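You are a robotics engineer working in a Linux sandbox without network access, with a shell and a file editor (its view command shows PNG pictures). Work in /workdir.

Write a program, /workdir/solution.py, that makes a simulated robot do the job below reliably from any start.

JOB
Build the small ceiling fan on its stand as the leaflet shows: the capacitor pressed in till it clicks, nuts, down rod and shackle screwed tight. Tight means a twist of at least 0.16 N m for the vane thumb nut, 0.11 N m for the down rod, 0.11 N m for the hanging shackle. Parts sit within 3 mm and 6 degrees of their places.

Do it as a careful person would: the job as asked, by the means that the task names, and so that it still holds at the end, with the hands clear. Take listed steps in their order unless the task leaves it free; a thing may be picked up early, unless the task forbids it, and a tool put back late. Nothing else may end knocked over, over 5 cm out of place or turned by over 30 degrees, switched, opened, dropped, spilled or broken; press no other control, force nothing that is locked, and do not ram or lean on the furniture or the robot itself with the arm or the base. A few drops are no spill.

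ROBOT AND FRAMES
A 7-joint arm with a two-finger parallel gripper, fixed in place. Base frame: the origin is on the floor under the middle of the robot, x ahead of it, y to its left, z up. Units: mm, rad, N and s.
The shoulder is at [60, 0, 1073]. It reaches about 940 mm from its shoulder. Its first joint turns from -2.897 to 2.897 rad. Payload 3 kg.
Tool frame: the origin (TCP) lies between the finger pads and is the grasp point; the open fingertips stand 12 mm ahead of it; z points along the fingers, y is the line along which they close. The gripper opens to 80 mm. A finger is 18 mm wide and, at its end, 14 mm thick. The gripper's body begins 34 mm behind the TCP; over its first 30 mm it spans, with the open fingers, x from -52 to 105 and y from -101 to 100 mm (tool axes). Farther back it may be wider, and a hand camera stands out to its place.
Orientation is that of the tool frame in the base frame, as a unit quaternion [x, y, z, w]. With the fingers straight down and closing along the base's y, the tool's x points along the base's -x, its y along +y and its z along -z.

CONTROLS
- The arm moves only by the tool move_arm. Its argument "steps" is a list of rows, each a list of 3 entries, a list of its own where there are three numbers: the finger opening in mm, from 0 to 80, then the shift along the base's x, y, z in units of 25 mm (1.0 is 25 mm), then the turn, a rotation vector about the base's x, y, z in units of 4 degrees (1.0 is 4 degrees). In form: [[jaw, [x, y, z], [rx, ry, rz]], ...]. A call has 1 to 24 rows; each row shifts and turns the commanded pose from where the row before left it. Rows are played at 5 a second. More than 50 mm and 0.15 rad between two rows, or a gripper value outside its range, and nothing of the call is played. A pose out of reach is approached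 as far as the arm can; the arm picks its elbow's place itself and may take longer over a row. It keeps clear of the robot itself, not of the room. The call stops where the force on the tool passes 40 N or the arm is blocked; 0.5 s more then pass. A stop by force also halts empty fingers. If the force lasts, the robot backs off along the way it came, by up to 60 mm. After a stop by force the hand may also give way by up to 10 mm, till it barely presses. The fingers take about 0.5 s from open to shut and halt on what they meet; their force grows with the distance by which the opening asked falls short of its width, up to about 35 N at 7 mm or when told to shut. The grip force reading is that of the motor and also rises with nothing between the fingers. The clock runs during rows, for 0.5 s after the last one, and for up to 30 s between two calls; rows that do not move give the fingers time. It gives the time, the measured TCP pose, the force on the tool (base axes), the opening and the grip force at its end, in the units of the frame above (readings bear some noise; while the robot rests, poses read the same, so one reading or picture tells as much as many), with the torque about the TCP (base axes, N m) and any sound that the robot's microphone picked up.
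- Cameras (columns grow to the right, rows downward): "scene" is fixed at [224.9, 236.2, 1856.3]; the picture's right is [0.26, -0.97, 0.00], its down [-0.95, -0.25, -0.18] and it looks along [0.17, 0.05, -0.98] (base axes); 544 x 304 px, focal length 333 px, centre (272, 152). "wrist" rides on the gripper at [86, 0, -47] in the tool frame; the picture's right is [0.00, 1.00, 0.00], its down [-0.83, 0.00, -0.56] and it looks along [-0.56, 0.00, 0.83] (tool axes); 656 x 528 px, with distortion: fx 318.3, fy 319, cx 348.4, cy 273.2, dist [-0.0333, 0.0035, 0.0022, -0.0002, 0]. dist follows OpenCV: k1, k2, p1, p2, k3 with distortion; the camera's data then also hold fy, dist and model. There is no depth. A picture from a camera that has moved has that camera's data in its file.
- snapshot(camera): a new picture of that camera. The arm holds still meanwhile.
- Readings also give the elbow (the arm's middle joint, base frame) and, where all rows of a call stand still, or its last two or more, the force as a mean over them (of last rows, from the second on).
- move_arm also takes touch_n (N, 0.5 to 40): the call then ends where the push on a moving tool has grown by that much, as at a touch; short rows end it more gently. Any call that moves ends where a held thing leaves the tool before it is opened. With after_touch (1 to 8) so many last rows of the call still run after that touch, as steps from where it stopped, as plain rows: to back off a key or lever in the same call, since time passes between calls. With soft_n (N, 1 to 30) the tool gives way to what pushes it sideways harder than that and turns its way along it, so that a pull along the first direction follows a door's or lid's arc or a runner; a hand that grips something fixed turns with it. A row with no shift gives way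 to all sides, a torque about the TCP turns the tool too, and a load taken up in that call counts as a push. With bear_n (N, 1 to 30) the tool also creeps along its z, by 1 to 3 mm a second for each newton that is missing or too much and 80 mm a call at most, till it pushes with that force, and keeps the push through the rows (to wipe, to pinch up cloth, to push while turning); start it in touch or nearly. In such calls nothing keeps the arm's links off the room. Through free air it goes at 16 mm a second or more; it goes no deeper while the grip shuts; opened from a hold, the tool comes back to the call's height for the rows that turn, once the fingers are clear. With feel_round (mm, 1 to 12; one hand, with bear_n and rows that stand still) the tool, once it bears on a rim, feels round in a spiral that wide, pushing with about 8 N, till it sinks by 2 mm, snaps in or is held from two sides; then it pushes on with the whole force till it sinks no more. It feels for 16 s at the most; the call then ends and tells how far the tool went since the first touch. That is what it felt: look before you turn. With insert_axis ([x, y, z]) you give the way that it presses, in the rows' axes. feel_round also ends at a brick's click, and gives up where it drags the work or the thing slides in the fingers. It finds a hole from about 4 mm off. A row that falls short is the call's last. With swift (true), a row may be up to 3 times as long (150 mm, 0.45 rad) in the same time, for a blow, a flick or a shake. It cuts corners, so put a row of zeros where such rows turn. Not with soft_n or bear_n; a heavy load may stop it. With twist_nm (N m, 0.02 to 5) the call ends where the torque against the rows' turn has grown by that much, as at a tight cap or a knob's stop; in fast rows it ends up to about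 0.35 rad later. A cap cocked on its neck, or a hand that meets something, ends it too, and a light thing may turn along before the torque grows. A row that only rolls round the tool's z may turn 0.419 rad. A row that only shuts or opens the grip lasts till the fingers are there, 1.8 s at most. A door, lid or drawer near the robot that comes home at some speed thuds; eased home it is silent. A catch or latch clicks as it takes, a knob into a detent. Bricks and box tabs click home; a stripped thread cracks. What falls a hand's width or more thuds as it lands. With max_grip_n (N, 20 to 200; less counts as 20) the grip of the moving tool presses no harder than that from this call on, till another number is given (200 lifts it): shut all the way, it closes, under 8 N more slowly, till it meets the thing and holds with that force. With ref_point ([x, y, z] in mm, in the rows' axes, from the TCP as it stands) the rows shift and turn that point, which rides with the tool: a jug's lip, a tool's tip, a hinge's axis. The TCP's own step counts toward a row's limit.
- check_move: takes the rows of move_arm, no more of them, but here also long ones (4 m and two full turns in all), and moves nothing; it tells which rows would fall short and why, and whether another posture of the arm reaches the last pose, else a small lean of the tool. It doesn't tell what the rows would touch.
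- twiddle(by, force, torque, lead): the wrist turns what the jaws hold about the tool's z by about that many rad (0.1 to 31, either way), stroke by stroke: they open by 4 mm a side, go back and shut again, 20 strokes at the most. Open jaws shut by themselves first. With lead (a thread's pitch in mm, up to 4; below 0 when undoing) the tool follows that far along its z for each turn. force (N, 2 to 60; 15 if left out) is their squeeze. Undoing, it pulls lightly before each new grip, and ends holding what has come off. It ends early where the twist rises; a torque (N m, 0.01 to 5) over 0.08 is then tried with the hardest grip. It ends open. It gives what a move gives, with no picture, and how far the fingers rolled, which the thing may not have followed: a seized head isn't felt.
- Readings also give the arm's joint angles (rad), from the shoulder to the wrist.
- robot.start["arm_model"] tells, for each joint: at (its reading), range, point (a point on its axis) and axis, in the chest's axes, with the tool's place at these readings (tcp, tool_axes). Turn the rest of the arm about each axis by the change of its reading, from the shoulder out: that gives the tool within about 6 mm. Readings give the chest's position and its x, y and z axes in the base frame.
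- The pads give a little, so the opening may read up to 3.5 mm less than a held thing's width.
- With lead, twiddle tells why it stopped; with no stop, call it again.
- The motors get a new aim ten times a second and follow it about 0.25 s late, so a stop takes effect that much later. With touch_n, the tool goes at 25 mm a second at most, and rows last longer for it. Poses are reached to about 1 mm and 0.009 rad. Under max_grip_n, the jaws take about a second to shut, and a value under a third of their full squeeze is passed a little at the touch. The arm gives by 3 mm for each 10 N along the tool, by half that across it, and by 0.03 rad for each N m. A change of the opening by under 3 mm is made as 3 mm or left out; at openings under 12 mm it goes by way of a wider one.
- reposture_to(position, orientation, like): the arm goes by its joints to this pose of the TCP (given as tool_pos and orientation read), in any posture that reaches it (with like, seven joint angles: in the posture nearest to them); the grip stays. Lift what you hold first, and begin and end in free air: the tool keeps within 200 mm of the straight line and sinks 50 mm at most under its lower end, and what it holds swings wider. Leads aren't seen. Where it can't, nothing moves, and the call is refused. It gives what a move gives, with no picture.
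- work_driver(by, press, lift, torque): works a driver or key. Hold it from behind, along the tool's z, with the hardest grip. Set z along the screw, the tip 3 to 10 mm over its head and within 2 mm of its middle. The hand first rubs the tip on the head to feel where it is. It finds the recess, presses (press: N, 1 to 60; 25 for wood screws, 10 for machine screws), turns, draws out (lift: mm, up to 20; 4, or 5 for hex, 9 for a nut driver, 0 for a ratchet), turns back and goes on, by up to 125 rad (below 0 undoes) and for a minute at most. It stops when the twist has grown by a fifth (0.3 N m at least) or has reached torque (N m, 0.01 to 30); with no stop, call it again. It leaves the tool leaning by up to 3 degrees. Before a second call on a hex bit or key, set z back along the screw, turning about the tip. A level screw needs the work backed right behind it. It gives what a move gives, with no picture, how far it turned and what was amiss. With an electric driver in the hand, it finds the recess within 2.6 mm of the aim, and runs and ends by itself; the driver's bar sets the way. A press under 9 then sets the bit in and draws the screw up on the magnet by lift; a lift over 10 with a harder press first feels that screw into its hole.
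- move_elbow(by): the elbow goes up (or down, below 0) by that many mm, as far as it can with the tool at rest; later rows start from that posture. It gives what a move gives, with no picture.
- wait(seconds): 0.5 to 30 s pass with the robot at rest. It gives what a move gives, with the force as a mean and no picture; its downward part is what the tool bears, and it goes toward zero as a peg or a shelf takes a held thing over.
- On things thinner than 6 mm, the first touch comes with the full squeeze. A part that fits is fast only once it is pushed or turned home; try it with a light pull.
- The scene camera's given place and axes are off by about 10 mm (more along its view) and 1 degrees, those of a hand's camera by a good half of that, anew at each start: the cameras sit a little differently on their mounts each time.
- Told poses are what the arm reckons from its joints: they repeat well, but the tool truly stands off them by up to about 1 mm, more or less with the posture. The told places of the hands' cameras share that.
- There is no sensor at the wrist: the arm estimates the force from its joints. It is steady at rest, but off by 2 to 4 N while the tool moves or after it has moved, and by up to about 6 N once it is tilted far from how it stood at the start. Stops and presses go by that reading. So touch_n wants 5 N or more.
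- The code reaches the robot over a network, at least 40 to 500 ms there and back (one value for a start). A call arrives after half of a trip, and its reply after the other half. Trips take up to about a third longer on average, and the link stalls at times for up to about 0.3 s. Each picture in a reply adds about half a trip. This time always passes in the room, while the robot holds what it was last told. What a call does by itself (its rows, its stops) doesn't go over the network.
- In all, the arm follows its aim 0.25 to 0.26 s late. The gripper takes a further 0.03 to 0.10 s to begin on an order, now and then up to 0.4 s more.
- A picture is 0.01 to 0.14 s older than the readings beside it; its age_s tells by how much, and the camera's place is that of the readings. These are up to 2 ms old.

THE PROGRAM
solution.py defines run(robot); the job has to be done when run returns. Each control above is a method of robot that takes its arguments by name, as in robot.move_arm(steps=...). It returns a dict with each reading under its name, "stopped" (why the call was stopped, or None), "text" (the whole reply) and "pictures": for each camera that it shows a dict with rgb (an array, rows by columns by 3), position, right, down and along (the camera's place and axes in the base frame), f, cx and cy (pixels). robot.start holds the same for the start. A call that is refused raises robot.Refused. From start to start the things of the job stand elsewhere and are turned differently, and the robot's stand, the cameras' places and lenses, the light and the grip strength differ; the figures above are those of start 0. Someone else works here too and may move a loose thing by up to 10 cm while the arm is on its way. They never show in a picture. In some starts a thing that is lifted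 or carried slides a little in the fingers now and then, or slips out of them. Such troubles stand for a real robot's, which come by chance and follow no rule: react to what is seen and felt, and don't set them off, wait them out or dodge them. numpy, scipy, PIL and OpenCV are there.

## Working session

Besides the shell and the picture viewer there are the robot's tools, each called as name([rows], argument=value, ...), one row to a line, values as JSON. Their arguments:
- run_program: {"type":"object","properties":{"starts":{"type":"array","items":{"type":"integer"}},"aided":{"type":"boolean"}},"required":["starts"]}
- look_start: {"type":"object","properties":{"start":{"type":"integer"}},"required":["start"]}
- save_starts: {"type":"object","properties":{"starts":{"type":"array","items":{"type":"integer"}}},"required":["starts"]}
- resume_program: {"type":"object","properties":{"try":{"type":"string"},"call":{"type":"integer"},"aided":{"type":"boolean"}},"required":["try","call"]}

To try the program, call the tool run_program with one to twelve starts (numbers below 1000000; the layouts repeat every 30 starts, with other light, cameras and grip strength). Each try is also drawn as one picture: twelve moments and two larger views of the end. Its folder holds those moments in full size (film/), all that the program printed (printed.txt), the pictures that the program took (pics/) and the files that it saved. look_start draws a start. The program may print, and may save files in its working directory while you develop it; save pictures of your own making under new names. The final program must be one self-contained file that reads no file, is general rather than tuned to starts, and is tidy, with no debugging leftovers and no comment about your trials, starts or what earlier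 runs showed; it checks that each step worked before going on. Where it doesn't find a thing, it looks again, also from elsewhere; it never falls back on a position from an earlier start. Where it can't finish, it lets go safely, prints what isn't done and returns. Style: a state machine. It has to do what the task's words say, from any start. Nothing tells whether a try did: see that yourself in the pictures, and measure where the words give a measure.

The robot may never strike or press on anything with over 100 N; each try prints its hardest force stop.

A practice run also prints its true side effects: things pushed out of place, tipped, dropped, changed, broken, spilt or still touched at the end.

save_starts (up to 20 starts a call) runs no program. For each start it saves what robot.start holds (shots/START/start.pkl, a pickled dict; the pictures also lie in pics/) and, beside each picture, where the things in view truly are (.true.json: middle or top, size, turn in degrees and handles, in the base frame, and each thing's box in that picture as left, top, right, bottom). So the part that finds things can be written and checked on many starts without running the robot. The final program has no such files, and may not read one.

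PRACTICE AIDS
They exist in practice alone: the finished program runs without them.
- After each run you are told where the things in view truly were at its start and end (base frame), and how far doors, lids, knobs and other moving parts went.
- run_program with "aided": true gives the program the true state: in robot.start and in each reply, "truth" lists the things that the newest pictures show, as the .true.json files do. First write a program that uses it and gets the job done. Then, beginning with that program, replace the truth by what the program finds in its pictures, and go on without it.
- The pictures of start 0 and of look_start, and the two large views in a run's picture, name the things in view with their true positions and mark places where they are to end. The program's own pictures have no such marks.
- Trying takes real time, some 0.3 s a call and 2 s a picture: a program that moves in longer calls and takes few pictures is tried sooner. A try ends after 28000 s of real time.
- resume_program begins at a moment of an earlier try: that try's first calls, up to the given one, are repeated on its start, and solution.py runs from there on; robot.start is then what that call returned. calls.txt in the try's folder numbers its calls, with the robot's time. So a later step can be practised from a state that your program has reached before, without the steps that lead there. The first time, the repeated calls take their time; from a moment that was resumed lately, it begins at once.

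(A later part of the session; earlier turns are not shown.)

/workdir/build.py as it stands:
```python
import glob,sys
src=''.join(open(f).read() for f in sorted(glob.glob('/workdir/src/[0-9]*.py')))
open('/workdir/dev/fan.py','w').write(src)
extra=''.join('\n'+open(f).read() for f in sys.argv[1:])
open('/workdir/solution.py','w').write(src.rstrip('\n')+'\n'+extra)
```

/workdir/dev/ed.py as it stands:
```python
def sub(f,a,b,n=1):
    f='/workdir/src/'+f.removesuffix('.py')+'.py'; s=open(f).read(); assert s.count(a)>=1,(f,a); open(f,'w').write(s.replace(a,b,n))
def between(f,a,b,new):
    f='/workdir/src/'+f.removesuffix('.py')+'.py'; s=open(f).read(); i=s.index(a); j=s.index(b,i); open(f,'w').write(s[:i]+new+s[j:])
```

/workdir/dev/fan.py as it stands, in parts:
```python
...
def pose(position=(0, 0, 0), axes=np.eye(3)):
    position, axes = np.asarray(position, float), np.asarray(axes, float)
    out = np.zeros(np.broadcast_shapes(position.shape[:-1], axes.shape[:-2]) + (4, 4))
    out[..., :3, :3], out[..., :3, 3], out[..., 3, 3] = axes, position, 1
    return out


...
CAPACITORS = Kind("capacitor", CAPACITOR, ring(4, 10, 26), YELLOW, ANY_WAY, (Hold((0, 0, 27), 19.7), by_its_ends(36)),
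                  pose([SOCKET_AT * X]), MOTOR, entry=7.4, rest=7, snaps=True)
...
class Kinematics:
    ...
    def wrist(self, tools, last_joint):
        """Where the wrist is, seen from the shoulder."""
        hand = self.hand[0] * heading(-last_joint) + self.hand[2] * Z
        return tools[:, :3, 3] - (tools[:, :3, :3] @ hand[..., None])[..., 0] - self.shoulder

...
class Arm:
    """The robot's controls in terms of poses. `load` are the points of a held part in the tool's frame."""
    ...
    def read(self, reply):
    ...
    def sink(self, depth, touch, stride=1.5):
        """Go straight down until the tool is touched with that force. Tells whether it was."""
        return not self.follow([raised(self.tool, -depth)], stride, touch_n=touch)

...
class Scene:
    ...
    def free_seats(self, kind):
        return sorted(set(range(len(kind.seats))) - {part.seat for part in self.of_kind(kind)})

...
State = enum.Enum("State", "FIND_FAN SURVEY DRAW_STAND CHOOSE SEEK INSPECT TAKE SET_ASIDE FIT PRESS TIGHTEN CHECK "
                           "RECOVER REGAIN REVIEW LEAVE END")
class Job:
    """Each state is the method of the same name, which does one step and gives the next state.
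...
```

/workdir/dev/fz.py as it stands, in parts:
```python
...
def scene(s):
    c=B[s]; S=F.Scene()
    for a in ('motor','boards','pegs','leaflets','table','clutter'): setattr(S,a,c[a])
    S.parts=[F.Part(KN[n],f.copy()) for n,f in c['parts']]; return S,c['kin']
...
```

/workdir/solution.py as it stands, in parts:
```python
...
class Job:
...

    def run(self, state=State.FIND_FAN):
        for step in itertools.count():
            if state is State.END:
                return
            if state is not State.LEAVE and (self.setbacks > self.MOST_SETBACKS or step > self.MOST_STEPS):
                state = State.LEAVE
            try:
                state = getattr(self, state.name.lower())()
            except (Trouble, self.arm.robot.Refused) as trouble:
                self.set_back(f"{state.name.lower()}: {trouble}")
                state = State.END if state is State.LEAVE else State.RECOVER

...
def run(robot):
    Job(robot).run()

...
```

resume_program(try="031_start74", call=352, aided=true)

```text
start 74: the program ran to its end; ended at 1352 s after 17 calls; force stops 0; side effects: none; picture: runs/035_start74/film.png
truly, at the start (base frame, mm): fan motor middle [377.0, 632.0, 785.0], turned -45.0 degrees; fan vane middle [28.0, 842.0, 766.0], turned 45.0 degrees; fan vane middle [87.0, 782.0, 766.0], turned 45.0 degrees; fan vane middle [147.0, 721.0, 766.0], turned 45.0 degrees; motor canopy middle [570.0, 417.0, 782.0], turned 138.0 degrees; rod sleeve middle [468.0, 325.0, 763.0], turned 134.0 degrees; ceiling canopy middle [517.0, 194.0, 772.0], turned 5.0 degrees; vane thumb nut middle [600.0, 310.0, 755.0], turned 110.0 degrees; vane thumb nut middle [412.0, 351.0, 755.0], turned -19.0 degrees; vane thumb nut middle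 [472.0, 408.0, 755.0], turned -71.0 degrees; capacitor middle [524.0, 325.0, 758.0], turned 154.0 degrees; down rod middle [653.0, 342.0, 832.0], turned -45.0 degrees; hanging shackle middle [697.0, 377.0, 758.0], turned -47.0 degrees
truly, at the end (base frame, mm): fan motor middle [384.0, 594.0, 785.0], turned -44.0 degrees; fan vane middle [368.0, 767.0, 818.0], turned 106.0 degrees; fan vane middle [305.0, 509.0, 818.0], turned -134.0 degrees; fan vane middle [558.0, 583.0, 818.0], turned -14.0 degrees; rod sleeve middle [468.0, 325.0, 763.0], turned 134.0 degrees; ceiling canopy middle [517.0, 194.0, 772.0], turned 5.0 degrees; vane thumb nut middle [389.0, 693.0, 825.0], turned 2.0 degrees; vane thumb nut middle [357.0, 565.0, 825.0], turned -5.0 degrees; vane thumb nut middle [483.0, 602.0, 825.0], turned -89.0 degrees; capacitor middle [427.0, 638.0, 830.0], turned -29.0 degrees; down rod middle [654.0, 342.0, 832.0], turned -45.0 degrees; hanging shackle middle [697.0, 377.0, 758.0], turned -47.0 degrees; leaflet middle [604.0, 849.0, 873.0], turned -47.0 degrees; parts board middle [533.0, 342.0, 750.0], turned -45.0 degrees; parts board middle [85.0, 780.0, 750.0], turned -45.0 degrees
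END setbacks 1 calls 369 cpu 2 MB 177 done 7
```

```bash
cd /workdir; tail -n +7 runs/035_start74/log.txt | cut -c1-300
```

```text
    seen fit [-0.28  0.19  0.  ] [0.  0.  0.1] score 0.72
INJECT aim offset [ 0.5 -2.2  0. ]
    .361 move {'touch_n': 24} p [431.  637.7 850.8] F [0.  1.  4.4] T-0.07 w 18.9 j3 0.09 j7 -0.76 stopped in row 19: touch
    .362 move {'bear_n': 28, 'feel_round': 4, 'insert_axis': [0, 0, -1]} p [426.3 636.6 842. ] F [-1.1 -0.9  5.8] T-0.05 w 18.9 j3 0.10 j7 -0.75 the tool went since the first touch: [-4.1, -0.6, -8.7] | heard: snap | stopped in row 3: it sank and bears again, or is held from two sides
364 t=1340 cpu=1 CHECK capacitor [426. 638. 830.] t0
    seen check [-0.28 -0.11 -0.  ] [0. 0. 0.] score 0.77
    on fan [ 0.5   0.44 -0.23] tilt 0.7
END setbacks 1 calls 369 cpu 2 MB 177 done 7
```

```bash
cd /workdir; echo "2.2 0 0" > dev/off.txt; cat > dev/hook.py <<'E'
def _hook(R):
    off=np.array([float(x) for x in open('/workdir/dev/off.txt').read().split()])
    cs=Job.carrier_shift; n=[0]
    def carrier_shift(s,p):
        r=cs(s,p); n[0]+=1
        if n[0]==1: print('INJECT aim offset',off); r=pose(s.arm.tool[:3,:3]@off*(1,1,0))@r
        return r
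    Job.carrier_shift=carrier_shift
    h=Arm.heard
    Arm.heard=lambda s,w: n[0]>1 and h(s,w)
    fr=Arm.feel_round
    Arm.feel_round=lambda s,f: fr(s,8 if n[0]==1 else f)
    ch=Job.choose
    def choose(s):
        if not s.scene.free_seats(CAPACITORS) or s.setbacks>3: return State.END
        return ch(s)
    Job.choose=choose
_hook(R)
E
```

```text
(no output)
```

resume_program(try="031_start74", call=352, aided=true)

```text
start 74: the program ran to its end; ended at 1377 s after 27 calls; force stops 0; side effects: none; picture: runs/036_start74/film.png
truly, at the start (base frame, mm): fan motor middle [377.0, 632.0, 785.0], turned -45.0 degrees; fan vane middle [28.0, 842.0, 766.0], turned 45.0 degrees; fan vane middle [87.0, 782.0, 766.0], turned 45.0 degrees; fan vane middle [147.0, 721.0, 766.0], turned 45.0 degrees; motor canopy middle [570.0, 417.0, 782.0], turned 138.0 degrees; rod sleeve middle [468.0, 325.0, 763.0], turned 134.0 degrees; ceiling canopy middle [517.0, 194.0, 772.0], turned 5.0 degrees; vane thumb nut middle [600.0, 310.0, 755.0], turned 110.0 degrees; vane thumb nut middle [412.0, 351.0, 755.0], turned -19.0 degrees; vane thumb nut middle [472.0, 408.0, 755.0], turned -71.0 degrees; capacitor middle [524.0, 325.0, 758.0], turned 154.0 degrees; down rod middle [653.0, 342.0, 832.0], turned -45.0 degrees; hanging shackle middle [697.0, 377.0, 758.0], turned -47.0 degrees
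truly, at the end (base frame, mm): fan motor middle [384.0, 594.0, 785.0], turned -44.0 degrees; fan vane middle [368.0, 767.0, 818.0], turned 106.0 degrees; fan vane middle [305.0, 509.0, 818.0], turned -134.0 degrees; fan vane middle [558.0, 583.0, 818.0], turned -14.0 degrees; rod sleeve middle [468.0, 325.0, 763.0], turned 134.0 degrees; ceiling canopy middle [517.0, 194.0, 772.0], turned 5.0 degrees; vane thumb nut middle [389.0, 693.0, 825.0], turned 2.0 degrees; vane thumb nut middle [357.0, 565.0, 825.0], turned -5.0 degrees; vane thumb nut middle [483.0, 602.0, 825.0], turned -89.0 degrees; capacitor middle [427.0, 638.0, 830.0], turned -92.0 degrees; down rod middle [654.0, 342.0, 832.0], turned -45.0 degrees; hanging shackle middle [697.0, 377.0, 758.0], turned -47.0 degrees; leaflet middle [604.0, 849.0, 873.0], turned -47.0 degrees; parts board middle [533.0, 342.0, 750.0], turned -45.0 degrees; parts board middle [85.0, 780.0, 750.0], turned -45.0 degrees
END setbacks 3 calls 379 cpu 2 MB 182 done 7
```

```bash
cd /workdir; tail -n +7 runs/036_start74/log.txt | cut -c1-300
```

```text
    seen fit [-0.33  0.11 -0.  ] [0.  0.  0.1] score 0.71
INJECT aim offset [2.2 0.  0. ]
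    .361 move {'touch_n': 24} p [427.5 637.  849.6] F [-2.7 -1.   4.7] T-0.21 w 18.9 j3 0.10 j7 -0.76 stopped in row 20: touch
    .362 move {'bear_n': 8, 'feel_round': 4, 'insert_axis': [0, 0, -1]} p [423.8 643.8 846.9] F [-2.9 11.3  8.8] T-0.13 w 19.1 j3 0.13 j7 -0.81 the tool went since the first touch: [-3.8, 6.9, -2.8]
!! the capacitor did not go on
    grip: part moved in hand [-1.32  0.15 -1.25] [-0.1 14.7 -0. ] score 0.76
!! the capacitor has slid in the fingers
365 t=1351 cpu=2 FIT capacitor [434. 548. 829.] t0
    grip: part moved in hand [ 0.03 -0.08  0.02] [-0.1  0.2  0. ] score 0.82
    seen fit [-0.43  0.24 -0.  ] [-0.  0.  0.] score 0.66
    .372 move {'touch_n': 24} p [424.8 636.4 840.4] F [-4.5 -3.3 18.4] T-0.15 w 19.1 j3 -0.10 j7 0.28 heard: snap
374 t=1367 cpu=2 CHECK capacitor [426. 638. 830.] t0
    seen check [-0.11  0.03 -0.  ] [-0. -0.  0.] score 0.78
    on fan [ 0.39 -0.07 -0.19] tilt 0.5
END setbacks 3 calls 379 cpu 2 MB 182 done 7
```

```bash
cd /workdir; cat > dev/hook.py <<'E'
def _hook(R):
    po=Job.put_on; n=[0]
    def put_on(s,seat):
        n[0]+=1
        if n[0]==1: print('INJECT no click'); s.arm.sink(10,8,1.0); return True
        return po(s,seat)
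    Job.put_on=put_on
    ch=Job.choose
    def choose(s):
        if not s.scene.free_seats(CAPACITORS) or s.setbacks>4: return State.END
        return ch(s)
    Job.choose=choose
_hook(R)
E
```

```text
(no output)
```

resume_program(try="031_start74", call=352, aided=true)

```text
start 74: the program ran to its end; ended at 1393 s after 45 calls; force stops 0; side effects: none; picture: runs/037_start74/film.png
truly, at the start (base frame, mm): fan motor middle [377.0, 632.0, 785.0], turned -45.0 degrees; fan vane middle [28.0, 842.0, 766.0], turned 45.0 degrees; fan vane middle [87.0, 782.0, 766.0], turned 45.0 degrees; fan vane middle [147.0, 721.0, 766.0], turned 45.0 degrees; motor canopy middle [570.0, 417.0, 782.0], turned 138.0 degrees; rod sleeve middle [468.0, 325.0, 763.0], turned 134.0 degrees; ceiling canopy middle [517.0, 194.0, 772.0], turned 5.0 degrees; vane thumb nut middle [600.0, 310.0, 755.0], turned 110.0 degrees; vane thumb nut middle [412.0, 351.0, 755.0], turned -19.0 degrees; vane thumb nut middle [472.0, 408.0, 755.0], turned -71.0 degrees; capacitor middle [524.0, 325.0, 758.0], turned 154.0 degrees; down rod middle [653.0, 342.0, 832.0], turned -45.0 degrees; hanging shackle middle [697.0, 377.0, 758.0], turned -47.0 degrees
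truly, at the end (base frame, mm): fan motor middle [384.0, 594.0, 785.0], turned -44.0 degrees; fan vane middle [368.0, 767.0, 818.0], turned 106.0 degrees; fan vane middle [305.0, 509.0, 818.0], turned -134.0 degrees; fan vane middle [558.0, 583.0, 818.0], turned -14.0 degrees; rod sleeve middle [468.0, 325.0, 763.0], turned 134.0 degrees; ceiling canopy middle [517.0, 194.0, 772.0], turned 5.0 degrees; vane thumb nut middle [389.0, 693.0, 825.0], turned 2.0 degrees; vane thumb nut middle [357.0, 565.0, 825.0], turned -5.0 degrees; vane thumb nut middle [483.0, 602.0, 825.0], turned -89.0 degrees; capacitor middle [427.0, 638.0, 830.0], turned -25.0 degrees; hanging shackle middle [697.0, 377.0, 758.0], turned -47.0 degrees; leaflet middle [604.0, 849.0, 873.0], turned -47.0 degrees; parts board middle [533.0, 342.0, 750.0], turned -45.0 degrees; parts board middle [85.0, 780.0, 750.0], turned -45.0 degrees
END setbacks 2 calls 397 cpu 4 MB 187 done 7
```

```bash
cd /workdir; tail -n +7 runs/037_start74/log.txt | cut -c1-250; sed -n '/^class Planner/,$p' src/80_planner.py | grep -n "def nearer_place" ; sed -n '/^def nearer_place/,/^def /p' src/80_planner.py; grep -n "STUD_\|STAND_LAG" src/*.py
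```

```text
    seen fit [-0.25  0.23  0.  ] [0.  0.  0.1] score 0.70
INJECT no click
    .361 move {'touch_n': 8} p [426.7 636.4 849.3] F [-1.4  0.9  2.4] T-0.11 w 18.9 j3 0.12 j7 -0.74 stopped in row 10: touch
!! the capacitor did not click
    grip: part moved in hand [-0.02  0.08 -0.01] [-0.1 -0.1 -0. ] score 0.75
363 t=1330 cpu=2 SET_ASIDE capacitor [434. 548. 829.] t0
    .364 move  p [339.4 636.9 857.4] F [0.7 2.2 0.6] T-0.08 w 18.9 j3 0.19 j7 -0.83 
    .365 move {'touch_n': 5} p [339.6 636.8 842.8] F [-0.2  3.5  0.8] T0.03 w 18.9 j3 0.19 j7 -0.83 stopped in row 14: touch
    .366 move  p [339.6 636.8 842.7] F [-0.1  3.5  0.8] T0.01 w 29.0 j3 0.19 j7 -0.83 
    .367 move  p [339.1 636.6 872.6] F [-0.4  2.5 -1.7] T-0.21 w 29.0 j3 0.20 j7 -0.83 
367 t=1339 cpu=2 INSPECT capacitor [339. 638. 831.] t0
374 t=1353 cpu=3 TAKE capacitor [340. 638. 830.] t0 H0 lean 0/0 cost 0.0 seat 0 let 110
    seen take [-0.1   0.13  0.  ] [0. 0. 0.] score 0.72
    .377 move {'touch_n': 8} p [340.5 638.3 844.9] F [0.5 1.5 0.1] T-0.14 w 29.0 j3 0.20 j7 -0.75 
383 t=1366 cpu=3 FIT capacitor [340. 638. 830.] t0
    grip: part moved in hand [-0.54  0.15 -1.3 ] [-0.  -0.3  0. ] score 0.72
    seen fit [-0.25 -0.06  0.  ] [0.  0.  0.1] score 0.73
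    .390 move {'touch_n': 24} p [426.6 637.5 844.6] F [-4.6 -6.4 19. ] T-0.13 w 18.9 j3 0.17 j7 -0.73 heard: snap
392 t=1380 cpu=4 CHECK capacitor [426. 638. 831.] t0
    seen check [-0.18  0.06 -0.  ] [-0.  0.  0.] score 0.78
    on fan [ 0.36  0.25 -0.07] tilt 0.1
END setbacks 2 calls 397 cpu 4 MB 187 done 7
262:def nearer_place(kinematics, scene):
def nearer_place(kinematics, scene):
    """The shift of the stand, toward the arm and as short as will do, that brings all its threads in reach."""
    heights, inward = HeightMap([]), bearing(kinematics.shoulder - scene.motor[:3, 3])
    threads = np.vstack([(scene.motor @ kind.seats)[:, :3, 3] + kind.thread.height * Z
                         for kind in LEAFLET_ORDER if kind.thread])
    shifts = [np.zeros(3), *clear_shifts(scene, inward + np.arange(-40, 41, 20) * DEG, [12, 25, 38])]
    costs = [sum(min(upright_pose(kinematics, thread + shift, heights, 0)[1] ** 2, 50) for thread in threads)
             + (4 + length(shift) / 20) * shift.any() for shift in shifts]
    return shifts[np.argmin(costs)]


def freeing_shift(kinematics, scene, kind, tried):
src/30_catalogue.py:10:PIN_AT, STUD_AT, SOCKET_AT = 55.0, 76.0, 25.0
src/30_catalogue.py:21:        peg(2.45, 0, 10, arm @ pose(PIN_AT * X)), peg(2.95, 0, 17.5, arm @ pose(STUD_AT * X)),
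src/30_catalogue.py:32:    Lathe([(3.55, 5.9), (3.6, 5.9), (3.6, 6), (3.55, 6)], pose(STUD_AT * X)),
src/35_kinds.py:103:            ARMS @ pose((STUD_AT, 0, 6)), MOTOR, entry=11.5, rest=6, thread=Thread(1.0, 0.16, 19), least_score=0.58)
src/80_planner.py:8:STUD_GRIP, STUD_OPENING, STAND_LAG = 16 * Z, 22.0, 8.0
src/80_planner.py:425:        if upright_pose(kinematics, place(scene.motor, STUD_GRIP) + shift, there.heights(), STUD_OPENING)[1] < 8:
src/90_job.py:79:        start, self.move, arm.opening = scene.motor[:3, 3], None, STUD_OPENING
src/90_job.py:80:        way = self.shift + STAND_LAG * unit(self.shift)
src/90_job.py:82:        tool = pose(-farther) @ upright_pose(self.kinematics, place(scene.motor, STUD_GRIP) + farther,
src/90_job.py:83:                                             scene.shifted(farther).heights(), STUD_OPENING)[0]
src/90_job.py:90:            arm.grip(STUD_OPENING)
```

```bash
cd /workdir; cat src/00_head.py src/60_world.py; sed -n 1,135p src/80_planner.py
```

```text
"""Build the small ceiling fan on its stand, in the order of the leaflet.

Every thing is known by its shape. It is found by laying that shape over the edges in the
wrist camera's pictures, and measured again before it is gripped and while it is held.
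Grips and paths are chosen against a height map of all that has been seen. A state machine
(class Job) takes each part through fetching, fitting, tightening and checking.

Lengths are in mm and angles in rad; a pose is a 4 x 4 matrix in the base frame.
"""
import copy
import dataclasses
import enum
import functools
import itertools

import cv2
import numpy as np
from scipy.spatial.transform import Rotation

# --------------------------------------------------------------- free space and routes

class HeightMap:
    """The height of the highest thing over each spot of the table."""

    CELL, CORNER, SIZE = 2.0, np.array([-500.0, -1100.0]), (850, 1100)
    LINK_RADIUS = 62.0

    def __init__(self, clouds, lowest=TABLE):
        self.tops = np.full(self.SIZE, lowest, np.float32)
        for points in clouds:
            np.maximum.at(self.tops, self.cells(points), points[:, 2])
        self.widened = {}

    def cells(self, points):
        return tuple(((points[..., k] - self.CORNER[k]) / self.CELL + 0.5).astype(int).clip(0, self.SIZE[k] - 1)
                     for k in (0, 1))

    def under(self, points):
        return self.tops[self.cells(points)]

    def spread(self, margin):
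        if margin not in self.widened:
            cells = round(margin / self.CELL)
            square = cv2.dilate(self.tops, None, iterations=round(0.42 * cells))
            self.widened[margin] = cv2.dilate(square, cv2.getStructuringElement(cv2.MORPH_CROSS, (3, 3)),
                                              iterations=cells - round(0.42 * cells))
        return self.widened[margin]

    def gap(self, points, margin):
        """How far the lowest of the points stands over all that is within `margin` of it sideways."""
        return (points[..., 2] - self.spread(margin)[self.cells(points)]).min(-1)

    def gap_of(self, frames, points, margin):
        """The same for the points of a body in each of many poses."""
        to_cells = np.diag([1 / self.CELL, 1 / self.CELL, 1, 1]) @ pose((*(self.CELL / 2 - self.CORNER), 0))
        points = np.c_[points, np.ones(len(points))].T.astype(np.float32)
        x, y, z = ((to_cells @ frames)[:, k].astype(np.float32) @ points for k in range(3))
        cells = x.astype(np.int32) * self.SIZE[1] + y.astype(np.int32)
        return (z - self.spread(margin).take(cells, mode="clip")).min(1)

    def link_gap(self, links):
        return np.minimum(self.gap(links, 36) - self.LINK_RADIUS, self.gap(links, 60) - 0.6 * self.LINK_RADIUS)


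def route(arm, goal, heights, clearance=18.0):
    """Poses that lead straight up, across as low as is safe, and straight down to the goal.

    On the way across, the joints turn evenly, so that none of them meets its stop. What would be
    out of reach high up is drawn in.
    """
    kinematics, ends = arm.kinematics, np.array([arm.tool, goal])
    last = kinematics.postures(goal[None])[0][0]
    count = int(max(length((goal - arm.tool)[:2, 3]) / 10, np.abs(last - arm.joints).max() / 0.05, 1)) + 2
    shares = np.linspace(0, 1, count)[:, None]
    joints = arm.joints + shares * (last - arm.joints)
    poses = kinematics.forward(joints)[2]
    misses = (ends - poses[[0, -1]])[:, :3, 3]
    poses[:, :3, 3] += misses[0] + shares * (misses[1] - misses[0])
    poses[[0, -1]] = ends
    body = [HAND.surface(14.0), fingers(round(max(arm.width, arm.opening))).surface(8.0)]
    body = np.vstack(body if arm.load is None else body + [arm.load])
    levels = np.linspace(*ends[:, 2, 3], count)
    for _ in range(2):
        gap = np.minimum(heights.gap_of(poses, body, 16), heights.link_gap(kinematics.links(joints)[0]))
        levels = np.maximum(poses[:, 2, 3] + clearance - gap, levels)
        for a, b in itertools.combinations(range(count), 2):
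            levels[a:b + 1] = np.maximum(levels[a:b + 1], np.linspace(levels[a], levels[b], b - a + 1))
        poses[:, 2, 3] = levels
        poses = kinematics.drawn_in(poses)
        joints = kinematics.postures(poses)[0]
    up, down = (kinematics.drawn_in(raised(end, np.arange(0, level - end[2, 3], 42.0)))[1:]
                for end, level in zip(ends, levels[[0, -1]]))
    return [*up, *poses[sorted({*range(0, count, 2), count - 1})], *down[::-1], goal]


def viewpoint(arm, heights, target, distance, azimuth, slant):
    """A free tool pose that shows the target from about that side, or None."""
    tries = grid(np.arange(0, 200, 20), np.array([1, 0.6, 0.2, -0.5]), circle(24))
    further, share, roll = tries.T
    toward = -(heading(azimuth) * np.sin(slant * share)[:, None] + np.outer(np.cos(slant * share), Z))
    axes = turn(swing(Z, toward)) @ about(Z, roll) @ about(X, -7 * DEG)
    tools = pose(target - toward * (distance + further)[:, None], axes) @ inverse(CAMERA_MOUNT)
    joints, reached = arm.kinematics.postures(tools)
    links, wrist = arm.kinematics.links(joints)
    body = np.vstack([HAND.surface(14.0), fingers(round(arm.opening)).surface(8.0)])
    free = np.minimum(heights.gap_of(tools, body, 16), heights.link_gap(links)) > 15
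    free &= reached & arm.kinematics.at_ease(joints, wrist, 0.25, 20)
    lean = length(yaw_and_lean(tools)[1])
    cost = further / 60 + 2 * (1 - share) + 2 * lean ** 2 + 0.1 * np.abs(joints[:, 6] - arm.joints[6])
    return tools[np.where(free, cost, np.inf).argmin()] if free.any() else None


# ---------------------------------------------------------------------- choosing the grip

PAD_MIDDLE = 3.0
MOST_LEAN = 58 * DEG
REGRIP_COST = 4.0
NEIGHBOURHOOD = 200.0
VANE_TIP, VANE_PIVOT, STEEP = np.array([260, 0, 7.0]), np.array([66, 0, 3.0]), 78 * DEG
STUD_GRIP, STUD_OPENING, STAND_LAG = 16 * Z, 22.0, 8.0


@dataclasses.dataclass(eq=False)
class Move:
    """How to take a part and where to put it: on a seat, or aside if `seat` is None.

    `grip` is the tool's pose in the part's frame, `tool` its pose at the taking, and `goal` the
    part's pose when it is let go.
    """

    part: Part
    hold: Hold
    grip: np.ndarray
    tool: np.ndarray
    goal: np.ndarray
    seat: int
    cost: float

    def swept(self):
        """Points of the hand at both ends of the move, and of the part at its goal."""
        hand = np.vstack([HAND.surface(12.0), fingers(round(self.hold.opening)).surface(3.5)])
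        return np.vstack([place(self.tool, hand), place(self.goal @ self.grip, hand),
                          place(self.goal, self.part.kind.shape.surface(4.0))])


def on_its_tip(kind, frame):
    return kind is VANES and np.isclose(tilt(frame), STEEP)


def laying_down(frame, grip):
    """The way from a vane's standing on its tip to its lying on the rests: its last pose, and the tool's poses.

    The vane swings about its tip and turns between the pads, while the tool comes upright.
    """
    tip, start, shares = place(frame, VANE_TIP), frame @ grip, np.linspace(0.1, 1, 10)[:, None]
    tips = tip + shares ** 8 * (VANE_RESTS + 1 + VANE_TIP[2] - tip[2]) * Z
    vanes = pose(tips, turn(-shares * STEEP * frame[:3, 1])) @ pose(-tip) @ frame
    axes = turn(np.minimum(shares / 0.65, 1) ** 2 * swing(start[:3, 2], -Z)) @ start[:3, :3]
    return vanes[-1], pose(place(vanes, VANE_PIVOT[None])[:, 0], axes) @ pose(-place(inverse(grip), VANE_PIVOT))


def first_of(moves):
    return next(filter(None, moves), None)


def cheapest(moves):
    return min(filter(None, moves), key=lambda move: move.cost, default=None)


def enclosed(shape, grip, opening, spare=0.0):
    """Whether the hand can take up that grip on the shape without touching it."""
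    points = place(inverse(grip), shape.surface(3.0))
    return not (HAND.contains(points[points[:, 2] < -5] - 4 * Z).any()
                or fingers(round(opening), spare).contains(points).any())


def bite(shape, grip, hold):
    """How far the pads' ends reach over the shape in that grip, at the pad that gets less of it."""
    points = place(inverse(grip), shape.surface(3.0))
    points = points[(np.abs(points[:, :2]) < (9, hold.opening / 2)).all(1)]
    return 12 - max(points[side * points[:, 1] > hold.width / 2 - 2, 2].min(initial=12) for side in (1, -1))


@functools.cache
def grips(kind, hold, cramped):
    """The tool's poses in the part's frame for a hold, and their costs. Cramped ones use the pads' ends."""
    found, costs = [], []
    leans = np.arange(hold.leans[0], hold.leans[1] + 1, 4) * DEG
    offsets = itertools.product((0, 3, 4.5, 6, 8.5), (-5, 0, 5)) if cramped else ((0, 0), (3, 0), (6, 0))
    for spin, roll, lean, (back, side) in itertools.product(hold.spins, hold.rolls, leans, offsets):
        axes = about(Z, spin * DEG) @ about(X, roll * DEG) @ about(Y, lean) @ pointing_down(0.0)
        grip = pose(hold.centre - axes @ (side, 0, PAD_MIDDLE + back), axes)
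        if enclosed(kind.shape, grip, hold.opening) and (depth := bite(kind.shape, grip, hold)) > 1:
            found.append(grip)
            costs.append(0.5 * abs(np.sin(lean / 2)) + 0.03 * (back - 3) ** 2 + 0.2 * abs(side)
                         + 5 * max(2.5 + 1.5 * hold.makeshift - depth, 0)
                         + 2 * (not enclosed(kind.shape, grip, hold.opening, 1.5)))
    return np.array(found), np.array(costs) + 3 * (hold is not kind.holds[0]) + 2 * cramped


def pinches(part):
    """Grips on whatever sticks out of a part as it lies, where the pads meet it about face to face.

    Gives a makeshift hold for each width, with its grips and their costs.
    """
    shape, found = part.kind.shape, {}
    yaw, slope, lean = grid(circle(12) / 2, np.array([-0.24, 0, 0.24]), np.arange(-56, 57, 7) * DEG).T
    for axes in part.frame[:3, :3].T @ about(Z, yaw) @ about(X, slope) @ about(Y, lean) @ pointing_down(0.0):
        for side, depth in itertools.product((-12, -6, 0, 6, 12), (11, 16)):
            points = (shape.surface(3.0) - shape.middle) @ axes - side * X
            points = points[np.abs(points[:, 0]) < 9]
            tip = points[:, 2].min(initial=np.inf) + depth
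            pad = points[points[:, 2] < tip]
            low, high = pad[:, 1].min(initial=0), pad[:, 1].max(initial=0)
            if 10 < high - low < 65 and np.ptp(points[points[:, 2] < tip + 2, 1]) < high - low + 1.5:
                touches = pad[pad[:, 1] < pad[:, 1].min() + 0.8].mean(0), pad[pad[:, 1] > pad[:, 1].max() - 0.8].mean(0)
                skew, width = length((touches[1] - touches[0])[::2]) / (high - low), 2 * np.ceil((high - low) / 2)
                grip = pose(shape.middle + axes @ (side, (low + high) / 2, tip - 12), axes)
                if skew < 0.2 and enclosed(shape, grip, width + 7):
                    cost = 15 * skew + (16 - depth) / 5 + length(grip[:3, 3] - shape.middle) / 8
                    found.setdefault(width, []).extend((grip @ twin, cost) for twin in turns(2))
    return [(Hold((0, 0, 0), width, makeshift=True), *map(np.array, zip(*some))) for width, some in found.items()]


def backed(hold, tools, by):
    """Tool poses drawn back along the way by which the open fingers come onto a part."""
    closing = tools[..., :3, 1]
    return pose(by * (-tools[..., :3, 2] if hold.wall else unit(Z - closing * closing[..., 2:]))) @ tools


def room(tools, opening, heights, spare=0):
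    """How far the hand could sink from each pose, keeping its least distance plus `spare` sideways."""
    gaps = [np.minimum(heights.gap_of(some, fingers(round(opening)).surface(3.5), 2 + spare) - 1.4,
                       heights.gap_of(some, HAND.surface(12.0), 8 + 2 * spare) - 4 - spare)
            for some in np.array_split(tools, len(tools) // 50 + 1)]
    return np.concatenate(gaps)


def ease(kinematics, tools, heights):
    """The cost of the arm's posture at each tool pose; infinite where it will not do."""
    joints, reached = kinematics.postures(tools)
    links, wrist = kinematics.links(joints)
    cost = 2 * length(yaw_and_lean(tools)[1]) ** 2 + 0.1 * (joints[:, 6] - kinematics.range[6].mean()) ** 2
    for angle, distance in ((0.6, 60), (0.4, 35), (0.25, 20)):
        cost += 0.7 * ~kinematics.at_ease(joints, wrist, angle, distance)
    usable = reached & kinematics.at_ease(joints, wrist, 0.15, 8) & (heights.link_gap(links) > 5)
    return np.where(usable, cost, np.inf)
```

```bash
cd /workdir/dev; cat > e1.py <<'E'
from ed import *
sub('90_job','''    def run(self, state=State.FIND_FAN):
''','''    def run(self, state=State.FIND_FAN):
        """Go from state to state. A step that fails, is refused or cannot be reckoned leads to a recovery."""
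''')
sub('90_job','except (Trouble, self.arm.robot.Refused) as trouble','except (Trouble, self.arm.robot.Refused, ValueError) as trouble')
E
python e1.py; cd ..; python build.py; awk 'length>120' solution.py; python -c "import ast;ast.parse(open('solution.py').read())"; python -m pyflakes solution.py 2>&1 | head; grep -nE "open\(|pickle|truth|sleep|os\.|sys\." solution.py; wc -l solution.py; md5sum solution.py; tail -5 solution.py
```

```text
python3.13: No module named pyflakes
2404 solution.py
bd5bac1b3a3bda789d74184067ddc8ba  solution.py
        return State.END


def run(robot):
    Job(robot).run()
```

run_program(starts=[71,76,81,86,62,73], aided=false)

```text
start 71: the program ran to its end; ended at 1956 s after 584 calls; force stops 0; side effects: none; picture: runs/038_start71/film.png
truly, at the start (base frame, mm): fan motor middle [589.0, 490.0, 785.0], turned -45.0 degrees; fan vane middle [231.0, 709.0, 766.0], turned 42.0 degrees; fan vane middle [288.0, 647.0, 766.0], turned 42.0 degrees; fan vane middle [346.0, 584.0, 766.0], turned 42.0 degrees; motor canopy middle [788.0, 260.0, 782.0], turned -45.0 degrees; rod sleeve middle [672.0, 245.0, 763.0], turned -177.0 degrees; ceiling canopy middle [728.0, 62.0, 772.0], turned 130.0 degrees; vane thumb nut middle [766.0, 165.0, 755.0], turned 167.0 degrees; vane thumb nut middle [621.0, 136.0, 749.0], turned -65.0 degrees; vane thumb nut middle [798.0, 387.0, 747.0], turned 148.0 degrees; capacitor middle [725.0, 200.0, 758.0], turned -22.0 degrees; down rod middle [866.0, 201.0, 832.0], turned -45.0 degrees; hanging shackle middle [694.0, 151.0, 761.0], turned -44.0 degrees
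truly, at the end (base frame, mm): fan motor middle [556.0, 491.0, 785.0], turned -47.0 degrees; fan vane middle [549.0, 665.0, 818.0], turned 103.0 degrees; fan vane middle [470.0, 412.0, 818.0], turned -137.0 degrees; fan vane middle [728.0, 469.0, 818.0], turned -18.0 degrees; motor canopy middle [582.0, 515.0, 846.0], turned -142.0 degrees; rod sleeve middle [583.0, 515.0, 895.0], turned -145.0 degrees; ceiling canopy middle [583.0, 515.0, 934.0], turned 95.0 degrees; vane thumb nut middle [526.0, 465.0, 825.0], turned 173.0 degrees; vane thumb nut middle [655.0, 493.0, 825.0], turned 74.0 degrees; vane thumb nut middle [566.0, 590.0, 825.0], turned 22.0 degrees; down rod middle [582.0, 516.0, 897.0], turned 7.0 degrees; hanging shackle middle [582.0, 516.0, 992.0], turned -167.0 degrees
the stand did not come along

start 76: the program ran to its end; ended at 2119 s after 664 calls; force stops 0; side effects: none; picture: runs/038_start76/film.png
truly, at the start (base frame, mm): fan motor middle [598.0, 499.0, 785.0], turned -44.0 degrees; fan vane middle [251.0, 736.0, 766.0], turned 47.0 degrees; fan vane middle [313.0, 679.0, 766.0], turned 47.0 degrees; fan vane middle [376.0, 621.0, 766.0], turned 47.0 degrees; motor canopy middle [811.0, 316.0, 780.0], turned -178.0 degrees; rod sleeve middle [689.0, 198.0, 763.0], turned -46.0 degrees; ceiling canopy middle [733.0, 94.0, 772.0], turned -46.0 degrees; vane thumb nut middle [660.0, 147.0, 755.0], turned 10.0 degrees; vane thumb nut middle [640.0, 241.0, 755.0], turned -46.0 degrees; vane thumb nut middle [665.0, 270.0, 755.0], turned -136.0 degrees; capacitor middle [727.0, 273.0, 758.0], turned 85.0 degrees; down rod middle [855.0, 191.0, 832.0], turned -46.0 degrees; hanging shackle middle [760.0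, 194.0, 761.0], turned -80.0 degrees
truly, at the end (base frame, mm): fan motor middle [579.0, 484.0, 785.0], turned -45.0 degrees; fan vane middle [565.0, 657.0, 818.0], turned 105.0 degrees; fan vane middle [497.0, 402.0, 818.0], turned -135.0 degrees; fan vane middle [752.0, 469.0, 818.0], turned -16.0 degrees; motor canopy middle [605.0, 509.0, 846.0], turned -116.0 degrees; rod sleeve middle [605.0, 509.0, 895.0], turned 33.0 degrees; ceiling canopy middle [604.0, 510.0, 934.0], turned -15.0 degrees; vane thumb nut middle [585.0, 583.0, 825.0], turned 78.0 degrees; vane thumb nut middle [551.0, 456.0, 825.0], turned -47.0 degrees; vane thumb nut middle [678.0, 490.0, 825.0], turned -45.0 degrees; down rod middle [605.0, 509.0, 897.0], turned -12.0 degrees; hanging shackle middle [605.0, 509.0, 992.0], turned 180.0 degrees
the stand did not come along
the stand did not come along
the stand did not come along
the stand did not come along
fit: the part has slipped out of the fingers

start 81: the program ran to its end; ended at 1927 s after 602 calls; force stops 0; side effects: none; picture: runs/038_start81/film.png
truly, at the start (base frame, mm): fan motor middle [589.0, 490.0, 785.0], turned -45.0 degrees; fan vane middle [230.0, 714.0, 766.0], turned 43.0 degrees; fan vane middle [289.0, 652.0, 766.0], turned 43.0 degrees; fan vane middle [347.0, 590.0, 766.0], turned 43.0 degrees; motor canopy middle [814.0, 276.0, 782.0], turned -41.0 degrees; rod sleeve middle [576.0, 227.0, 759.0], turned -68.0 degrees; ceiling canopy middle [755.0, 71.0, 772.0], turned 135.0 degrees; vane thumb nut middle [600.0, 157.0, 749.0], turned 50.0 degrees; vane thumb nut middle [853.0, 146.0, 755.0], turned 12.0 degrees; vane thumb nut middle [798.0, 377.0, 747.0], turned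 -34.0 degrees; capacitor middle [700.0, 226.0, 758.0], turned 130.0 degrees; down rod middle [866.0, 201.0, 832.0], turned -45.0 degrees; hanging shackle middle [747.0, 175.0, 761.0], turned -118.0 degrees
truly, at the end (base frame, mm): fan motor middle [549.0, 487.0, 785.0], turned -49.0 degrees; fan vane middle [547.0, 660.0, 818.0], turned 101.0 degrees; fan vane middle [461.0, 410.0, 818.0], turned -139.0 degrees; fan vane middle [721.0, 461.0, 818.0], turned -19.0 degrees; motor canopy middle [576.0, 510.0, 846.0], turned -65.0 degrees; rod sleeve middle [576.0, 510.0, 895.0], turned 72.0 degrees; ceiling canopy middle [576.0, 511.0, 934.0], turned -139.0 degrees; vane thumb nut middle [648.0, 486.0, 825.0], turned 172.0 degrees; vane thumb nut middle [519.0, 461.0, 825.0], turned -112.0 degrees; vane thumb nut middle [562.0, 585.0, 825.0], turned -152.0 degrees; down rod middle [576.0, 511.0, 897.0], turned 0.0 degrees; hanging shackle middle [576.0, 511.0, 992.0], turned -169.0 degrees
the vane has slid in the fingers
the vane has slid in the fingers
the vane has slid in the fingers
the motor canopy has slid in the fingers

start 86: the program ran to its end; ended at 1974 s after 569 calls; force stops 0; side effects: none; picture: runs/038_start86/film.png
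truly, at the start (base frame, mm): fan motor middle [589.0, 490.0, 785.0], turned -45.0 degrees; fan vane middle [242.0, 727.0, 766.0], turned 45.0 degrees; fan vane middle [302.0, 666.0, 766.0], turned 45.0 degrees; fan vane middle [362.0, 606.0, 766.0], turned 45.0 degrees; motor canopy middle [736.0, 286.0, 782.0], turned -95.0 degrees; rod sleeve middle [715.0, 173.0, 763.0], turned 120.0 degrees; ceiling canopy middle [810.0, 110.0, 772.0], turned 91.0 degrees; vane thumb nut middle [628.0, 146.0, 755.0], turned -132.0 degrees; vane thumb nut middle [656.0, 191.0, 755.0], turned -2.0 degrees; vane thumb nut middle [803.0, 378.0, 747.0], turned 102.0 degrees; capacitor middle [672.0, 129.0, 758.0], turned -65.0 degrees; down rod middle [866.0, 201.0, 832.0], turned -45.0 degrees; hanging shackle middle [600.0, 219.0, 761.0], turned 151.0 degrees
truly, at the end (base frame, mm): fan motor middle [548.0, 488.0, 785.0], turned -47.0 degrees; fan vane middle [542.0, 661.0, 818.0], turned 103.0 degrees; fan vane middle [463.0, 409.0, 818.0], turned -137.0 degrees; fan vane middle [720.0, 466.0, 818.0], turned -18.0 degrees; motor canopy middle [575.0, 513.0, 846.0], turned -64.0 degrees; rod sleeve middle [576.0, 513.0, 895.0], turned 107.0 degrees; ceiling canopy middle [575.0, 513.0, 934.0], turned -143.0 degrees; vane thumb nut middle [519.0, 461.0, 825.0], turned -63.0 degrees; vane thumb nut middle [648.0, 490.0, 825.0], turned 109.0 degrees; vane thumb nut middle [559.0, 587.0, 825.0], turned -17.0 degrees; down rod middle [575.0, 512.0, 897.0], turned 7.0 degrees; hanging shackle middle [575.0, 512.0, 992.0], turned -167.0 degrees
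truly, parts that move: cream welcome box right front ear turns from 90 (shut) to 0 (open) degrees: -0 at the start, -0 to -0 on the way, -0 at the end; cream welcome box right inner wall turns from 90 (shut) to 0 (open) degrees: 0 at the start, 0 to 0 on the way, 0 at the end

start 62: the program ran to its end; ended at 1924 s after 577 calls; force stops 0; side effects: none; picture: runs/038_start62/film.png
truly, at the start (base frame, mm): fan motor middle [568.0, 391.0, 785.0], turned 35.0 degrees; fan vane middle [212.0, 628.0, 766.0], turned 47.0 degrees; fan vane middle [274.0, 569.0, 766.0], turned 47.0 degrees; fan vane middle [335.0, 511.0, 766.0], turned 47.0 degrees; motor canopy middle [763.0, 148.0, 782.0], turned -156.0 degrees; rod sleeve middle [612.0, 67.0, 759.0], turned 58.0 degrees; ceiling canopy middle [709.0, 11.0, 772.0], turned -140.0 degrees; vane thumb nut middle [812.0, 236.0, 755.0], turned 148.0 degrees; vane thumb nut middle [673.0, 180.0, 755.0], turned -135.0 degrees; vane thumb nut middle [750.0, 262.0, 755.0], turned -7.0 degrees; capacitor middle [801.0, -2.0, 756.0], turned -47.0 degrees; down rod middle [865.0, 130.0, 832.0], turned -45.0 degrees; hanging shackle middle [823.0, 81.0, 773.0], turned -45.0 degrees
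truly, at the end (base frame, mm): fan motor middle [567.0, 391.0, 785.0], turned 35.0 degrees; fan vane middle [394.0, 405.0, 818.0], turned -174.0 degrees; fan vane middle [608.0, 560.0, 818.0], turned 66.0 degrees; fan vane middle [634.0, 296.0, 818.0], turned -55.0 degrees; motor canopy middle [546.0, 420.0, 846.0], turned 167.0 degrees; rod sleeve middle [545.0, 420.0, 895.0], turned 108.0 degrees; ceiling canopy middle [546.0, 421.0, 934.0], turned -115.0 degrees; vane thumb nut middle [470.0, 413.0, 825.0], turned 42.0 degrees; vane thumb nut middle [577.0, 490.0, 825.0], turned 87.0 degrees; vane thumb nut middle [590.0, 359.0, 825.0], turned 26.0 degrees; down rod middle [546.0, 420.0, 897.0], turned 14.0 degrees; hanging shackle middle [546.0, 420.0, 992.0], turned -9.0 degrees

start 73: the program ran to its end; ended at 2261 s after 636 calls; force stops 0; side effects: none; picture: runs/038_start73/film.png
truly, at the start (base frame, mm): fan motor middle [589.0, 420.0, 785.0], turned -45.0 degrees; fan vane middle [222.0, 628.0, 766.0], turned 44.0 degrees; fan vane middle [282.0, 567.0, 766.0], turned 44.0 degrees; fan vane middle [341.0, 506.0, 766.0], turned 44.0 degrees; motor canopy middle [788.0, 198.0, 782.0], turned -43.0 degrees; rod sleeve middle [726.0, 140.0, 763.0], turned -72.0 degrees; ceiling canopy middle [812.0, -31.0, 767.0], turned -110.0 degrees; vane thumb nut middle [611.0, 165.0, 755.0], turned 55.0 degrees; vane thumb nut middle [665.0, 78.0, 755.0], turned -57.0 degrees; vane thumb nut middle [751.0, 269.0, 755.0], turned -84.0 degrees; capacitor middle [706.0, 57.0, 758.0], turned -150.0 degrees; down rod middle [868.0, 141.0, 832.0], turned -43.0 degrees; hanging shackle middle [835.0, 105.0, 761.0], turned -22.0 degrees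; parts board middle [279.0, 565.0, 750.0], turned -46.0 degrees
truly, at the end (base frame, mm): fan motor middle [588.0, 419.0, 785.0], turned -45.0 degrees; fan vane middle [575.0, 593.0, 818.0], turned 105.0 degrees; fan vane middle [506.0, 337.0, 818.0], turned -135.0 degrees; fan vane middle [761.0, 406.0, 818.0], turned -15.0 degrees; motor canopy middle [614.0, 444.0, 846.0], turned -22.0 degrees; rod sleeve middle [613.0, 445.0, 895.0], turned -44.0 degrees; ceiling canopy middle [614.0, 446.0, 934.0], turned -89.0 degrees; vane thumb nut middle [560.0, 391.0, 825.0], turned 66.0 degrees; vane thumb nut middle [594.0, 518.0, 825.0], turned 46.0 degrees; vane thumb nut middle [687.0, 425.0, 825.0], turned -48.0 degrees; down rod middle [614.0, 445.0, 897.0], turned -2.0 degrees; hanging shackle middle [614.0, 445.0, 992.0], turned -180.0 degrees
truly, parts that move: cream welcome box right inner wall turns from 90 (shut) to 0 (open) degrees: 0 at the start, 0 to 0 on the way, 0 at the end
take: the part has slipped out of the fingers
fit: the part has slipped out of the fingers
the ceiling canopy has slid in the fingers
the shackle does not show where it was
```

```bash
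cd /workdir; for d in runs/038_*; do echo "== $d: $(grep -c twiddle $d/calls.txt) twiddles; $(grep -c 'not done' $d/printed.txt) not done"; done; ls runs/038_start76/film; python - <<'E'
import cv2,glob,numpy as np
ims=[]
for d in sorted(glob.glob('/workdir/runs/038_*')):
    f=sorted(glob.glob(d+'/pics/*wrist.png'),key=lambda s:int(s.split('/')[-1].split('_')[0]))[-2]
    im=cv2.imread(f); cv2.putText(im,d[-7:],(5,25),0,0.9,(0,255,255),2); ims.append(im)
cv2.imwrite('/workdir/view/m.png',np.vstack([np.hstack(ims[:3]),np.hstack(ims[3:])]))
E
```

```text
== runs/038_start62: 15 twiddles; 0 not done
== runs/038_start71: 14 twiddles; 0 not done
== runs/038_start73: 16 twiddles; 0 not done
== runs/038_start76: 16 twiddles; 0 not done
== runs/038_start81: 14 twiddles; 0 not done
== runs/038_start86: 14 twiddles; 0 not done
00_0s.png
01_37s.png
02_118s.png
03_172s.png
04_290s.png
05_408s.png
06_629s.png
07_997s.png
08_1275s.png
09_1494s.png
10_1845s.png
11_2119s.png
```

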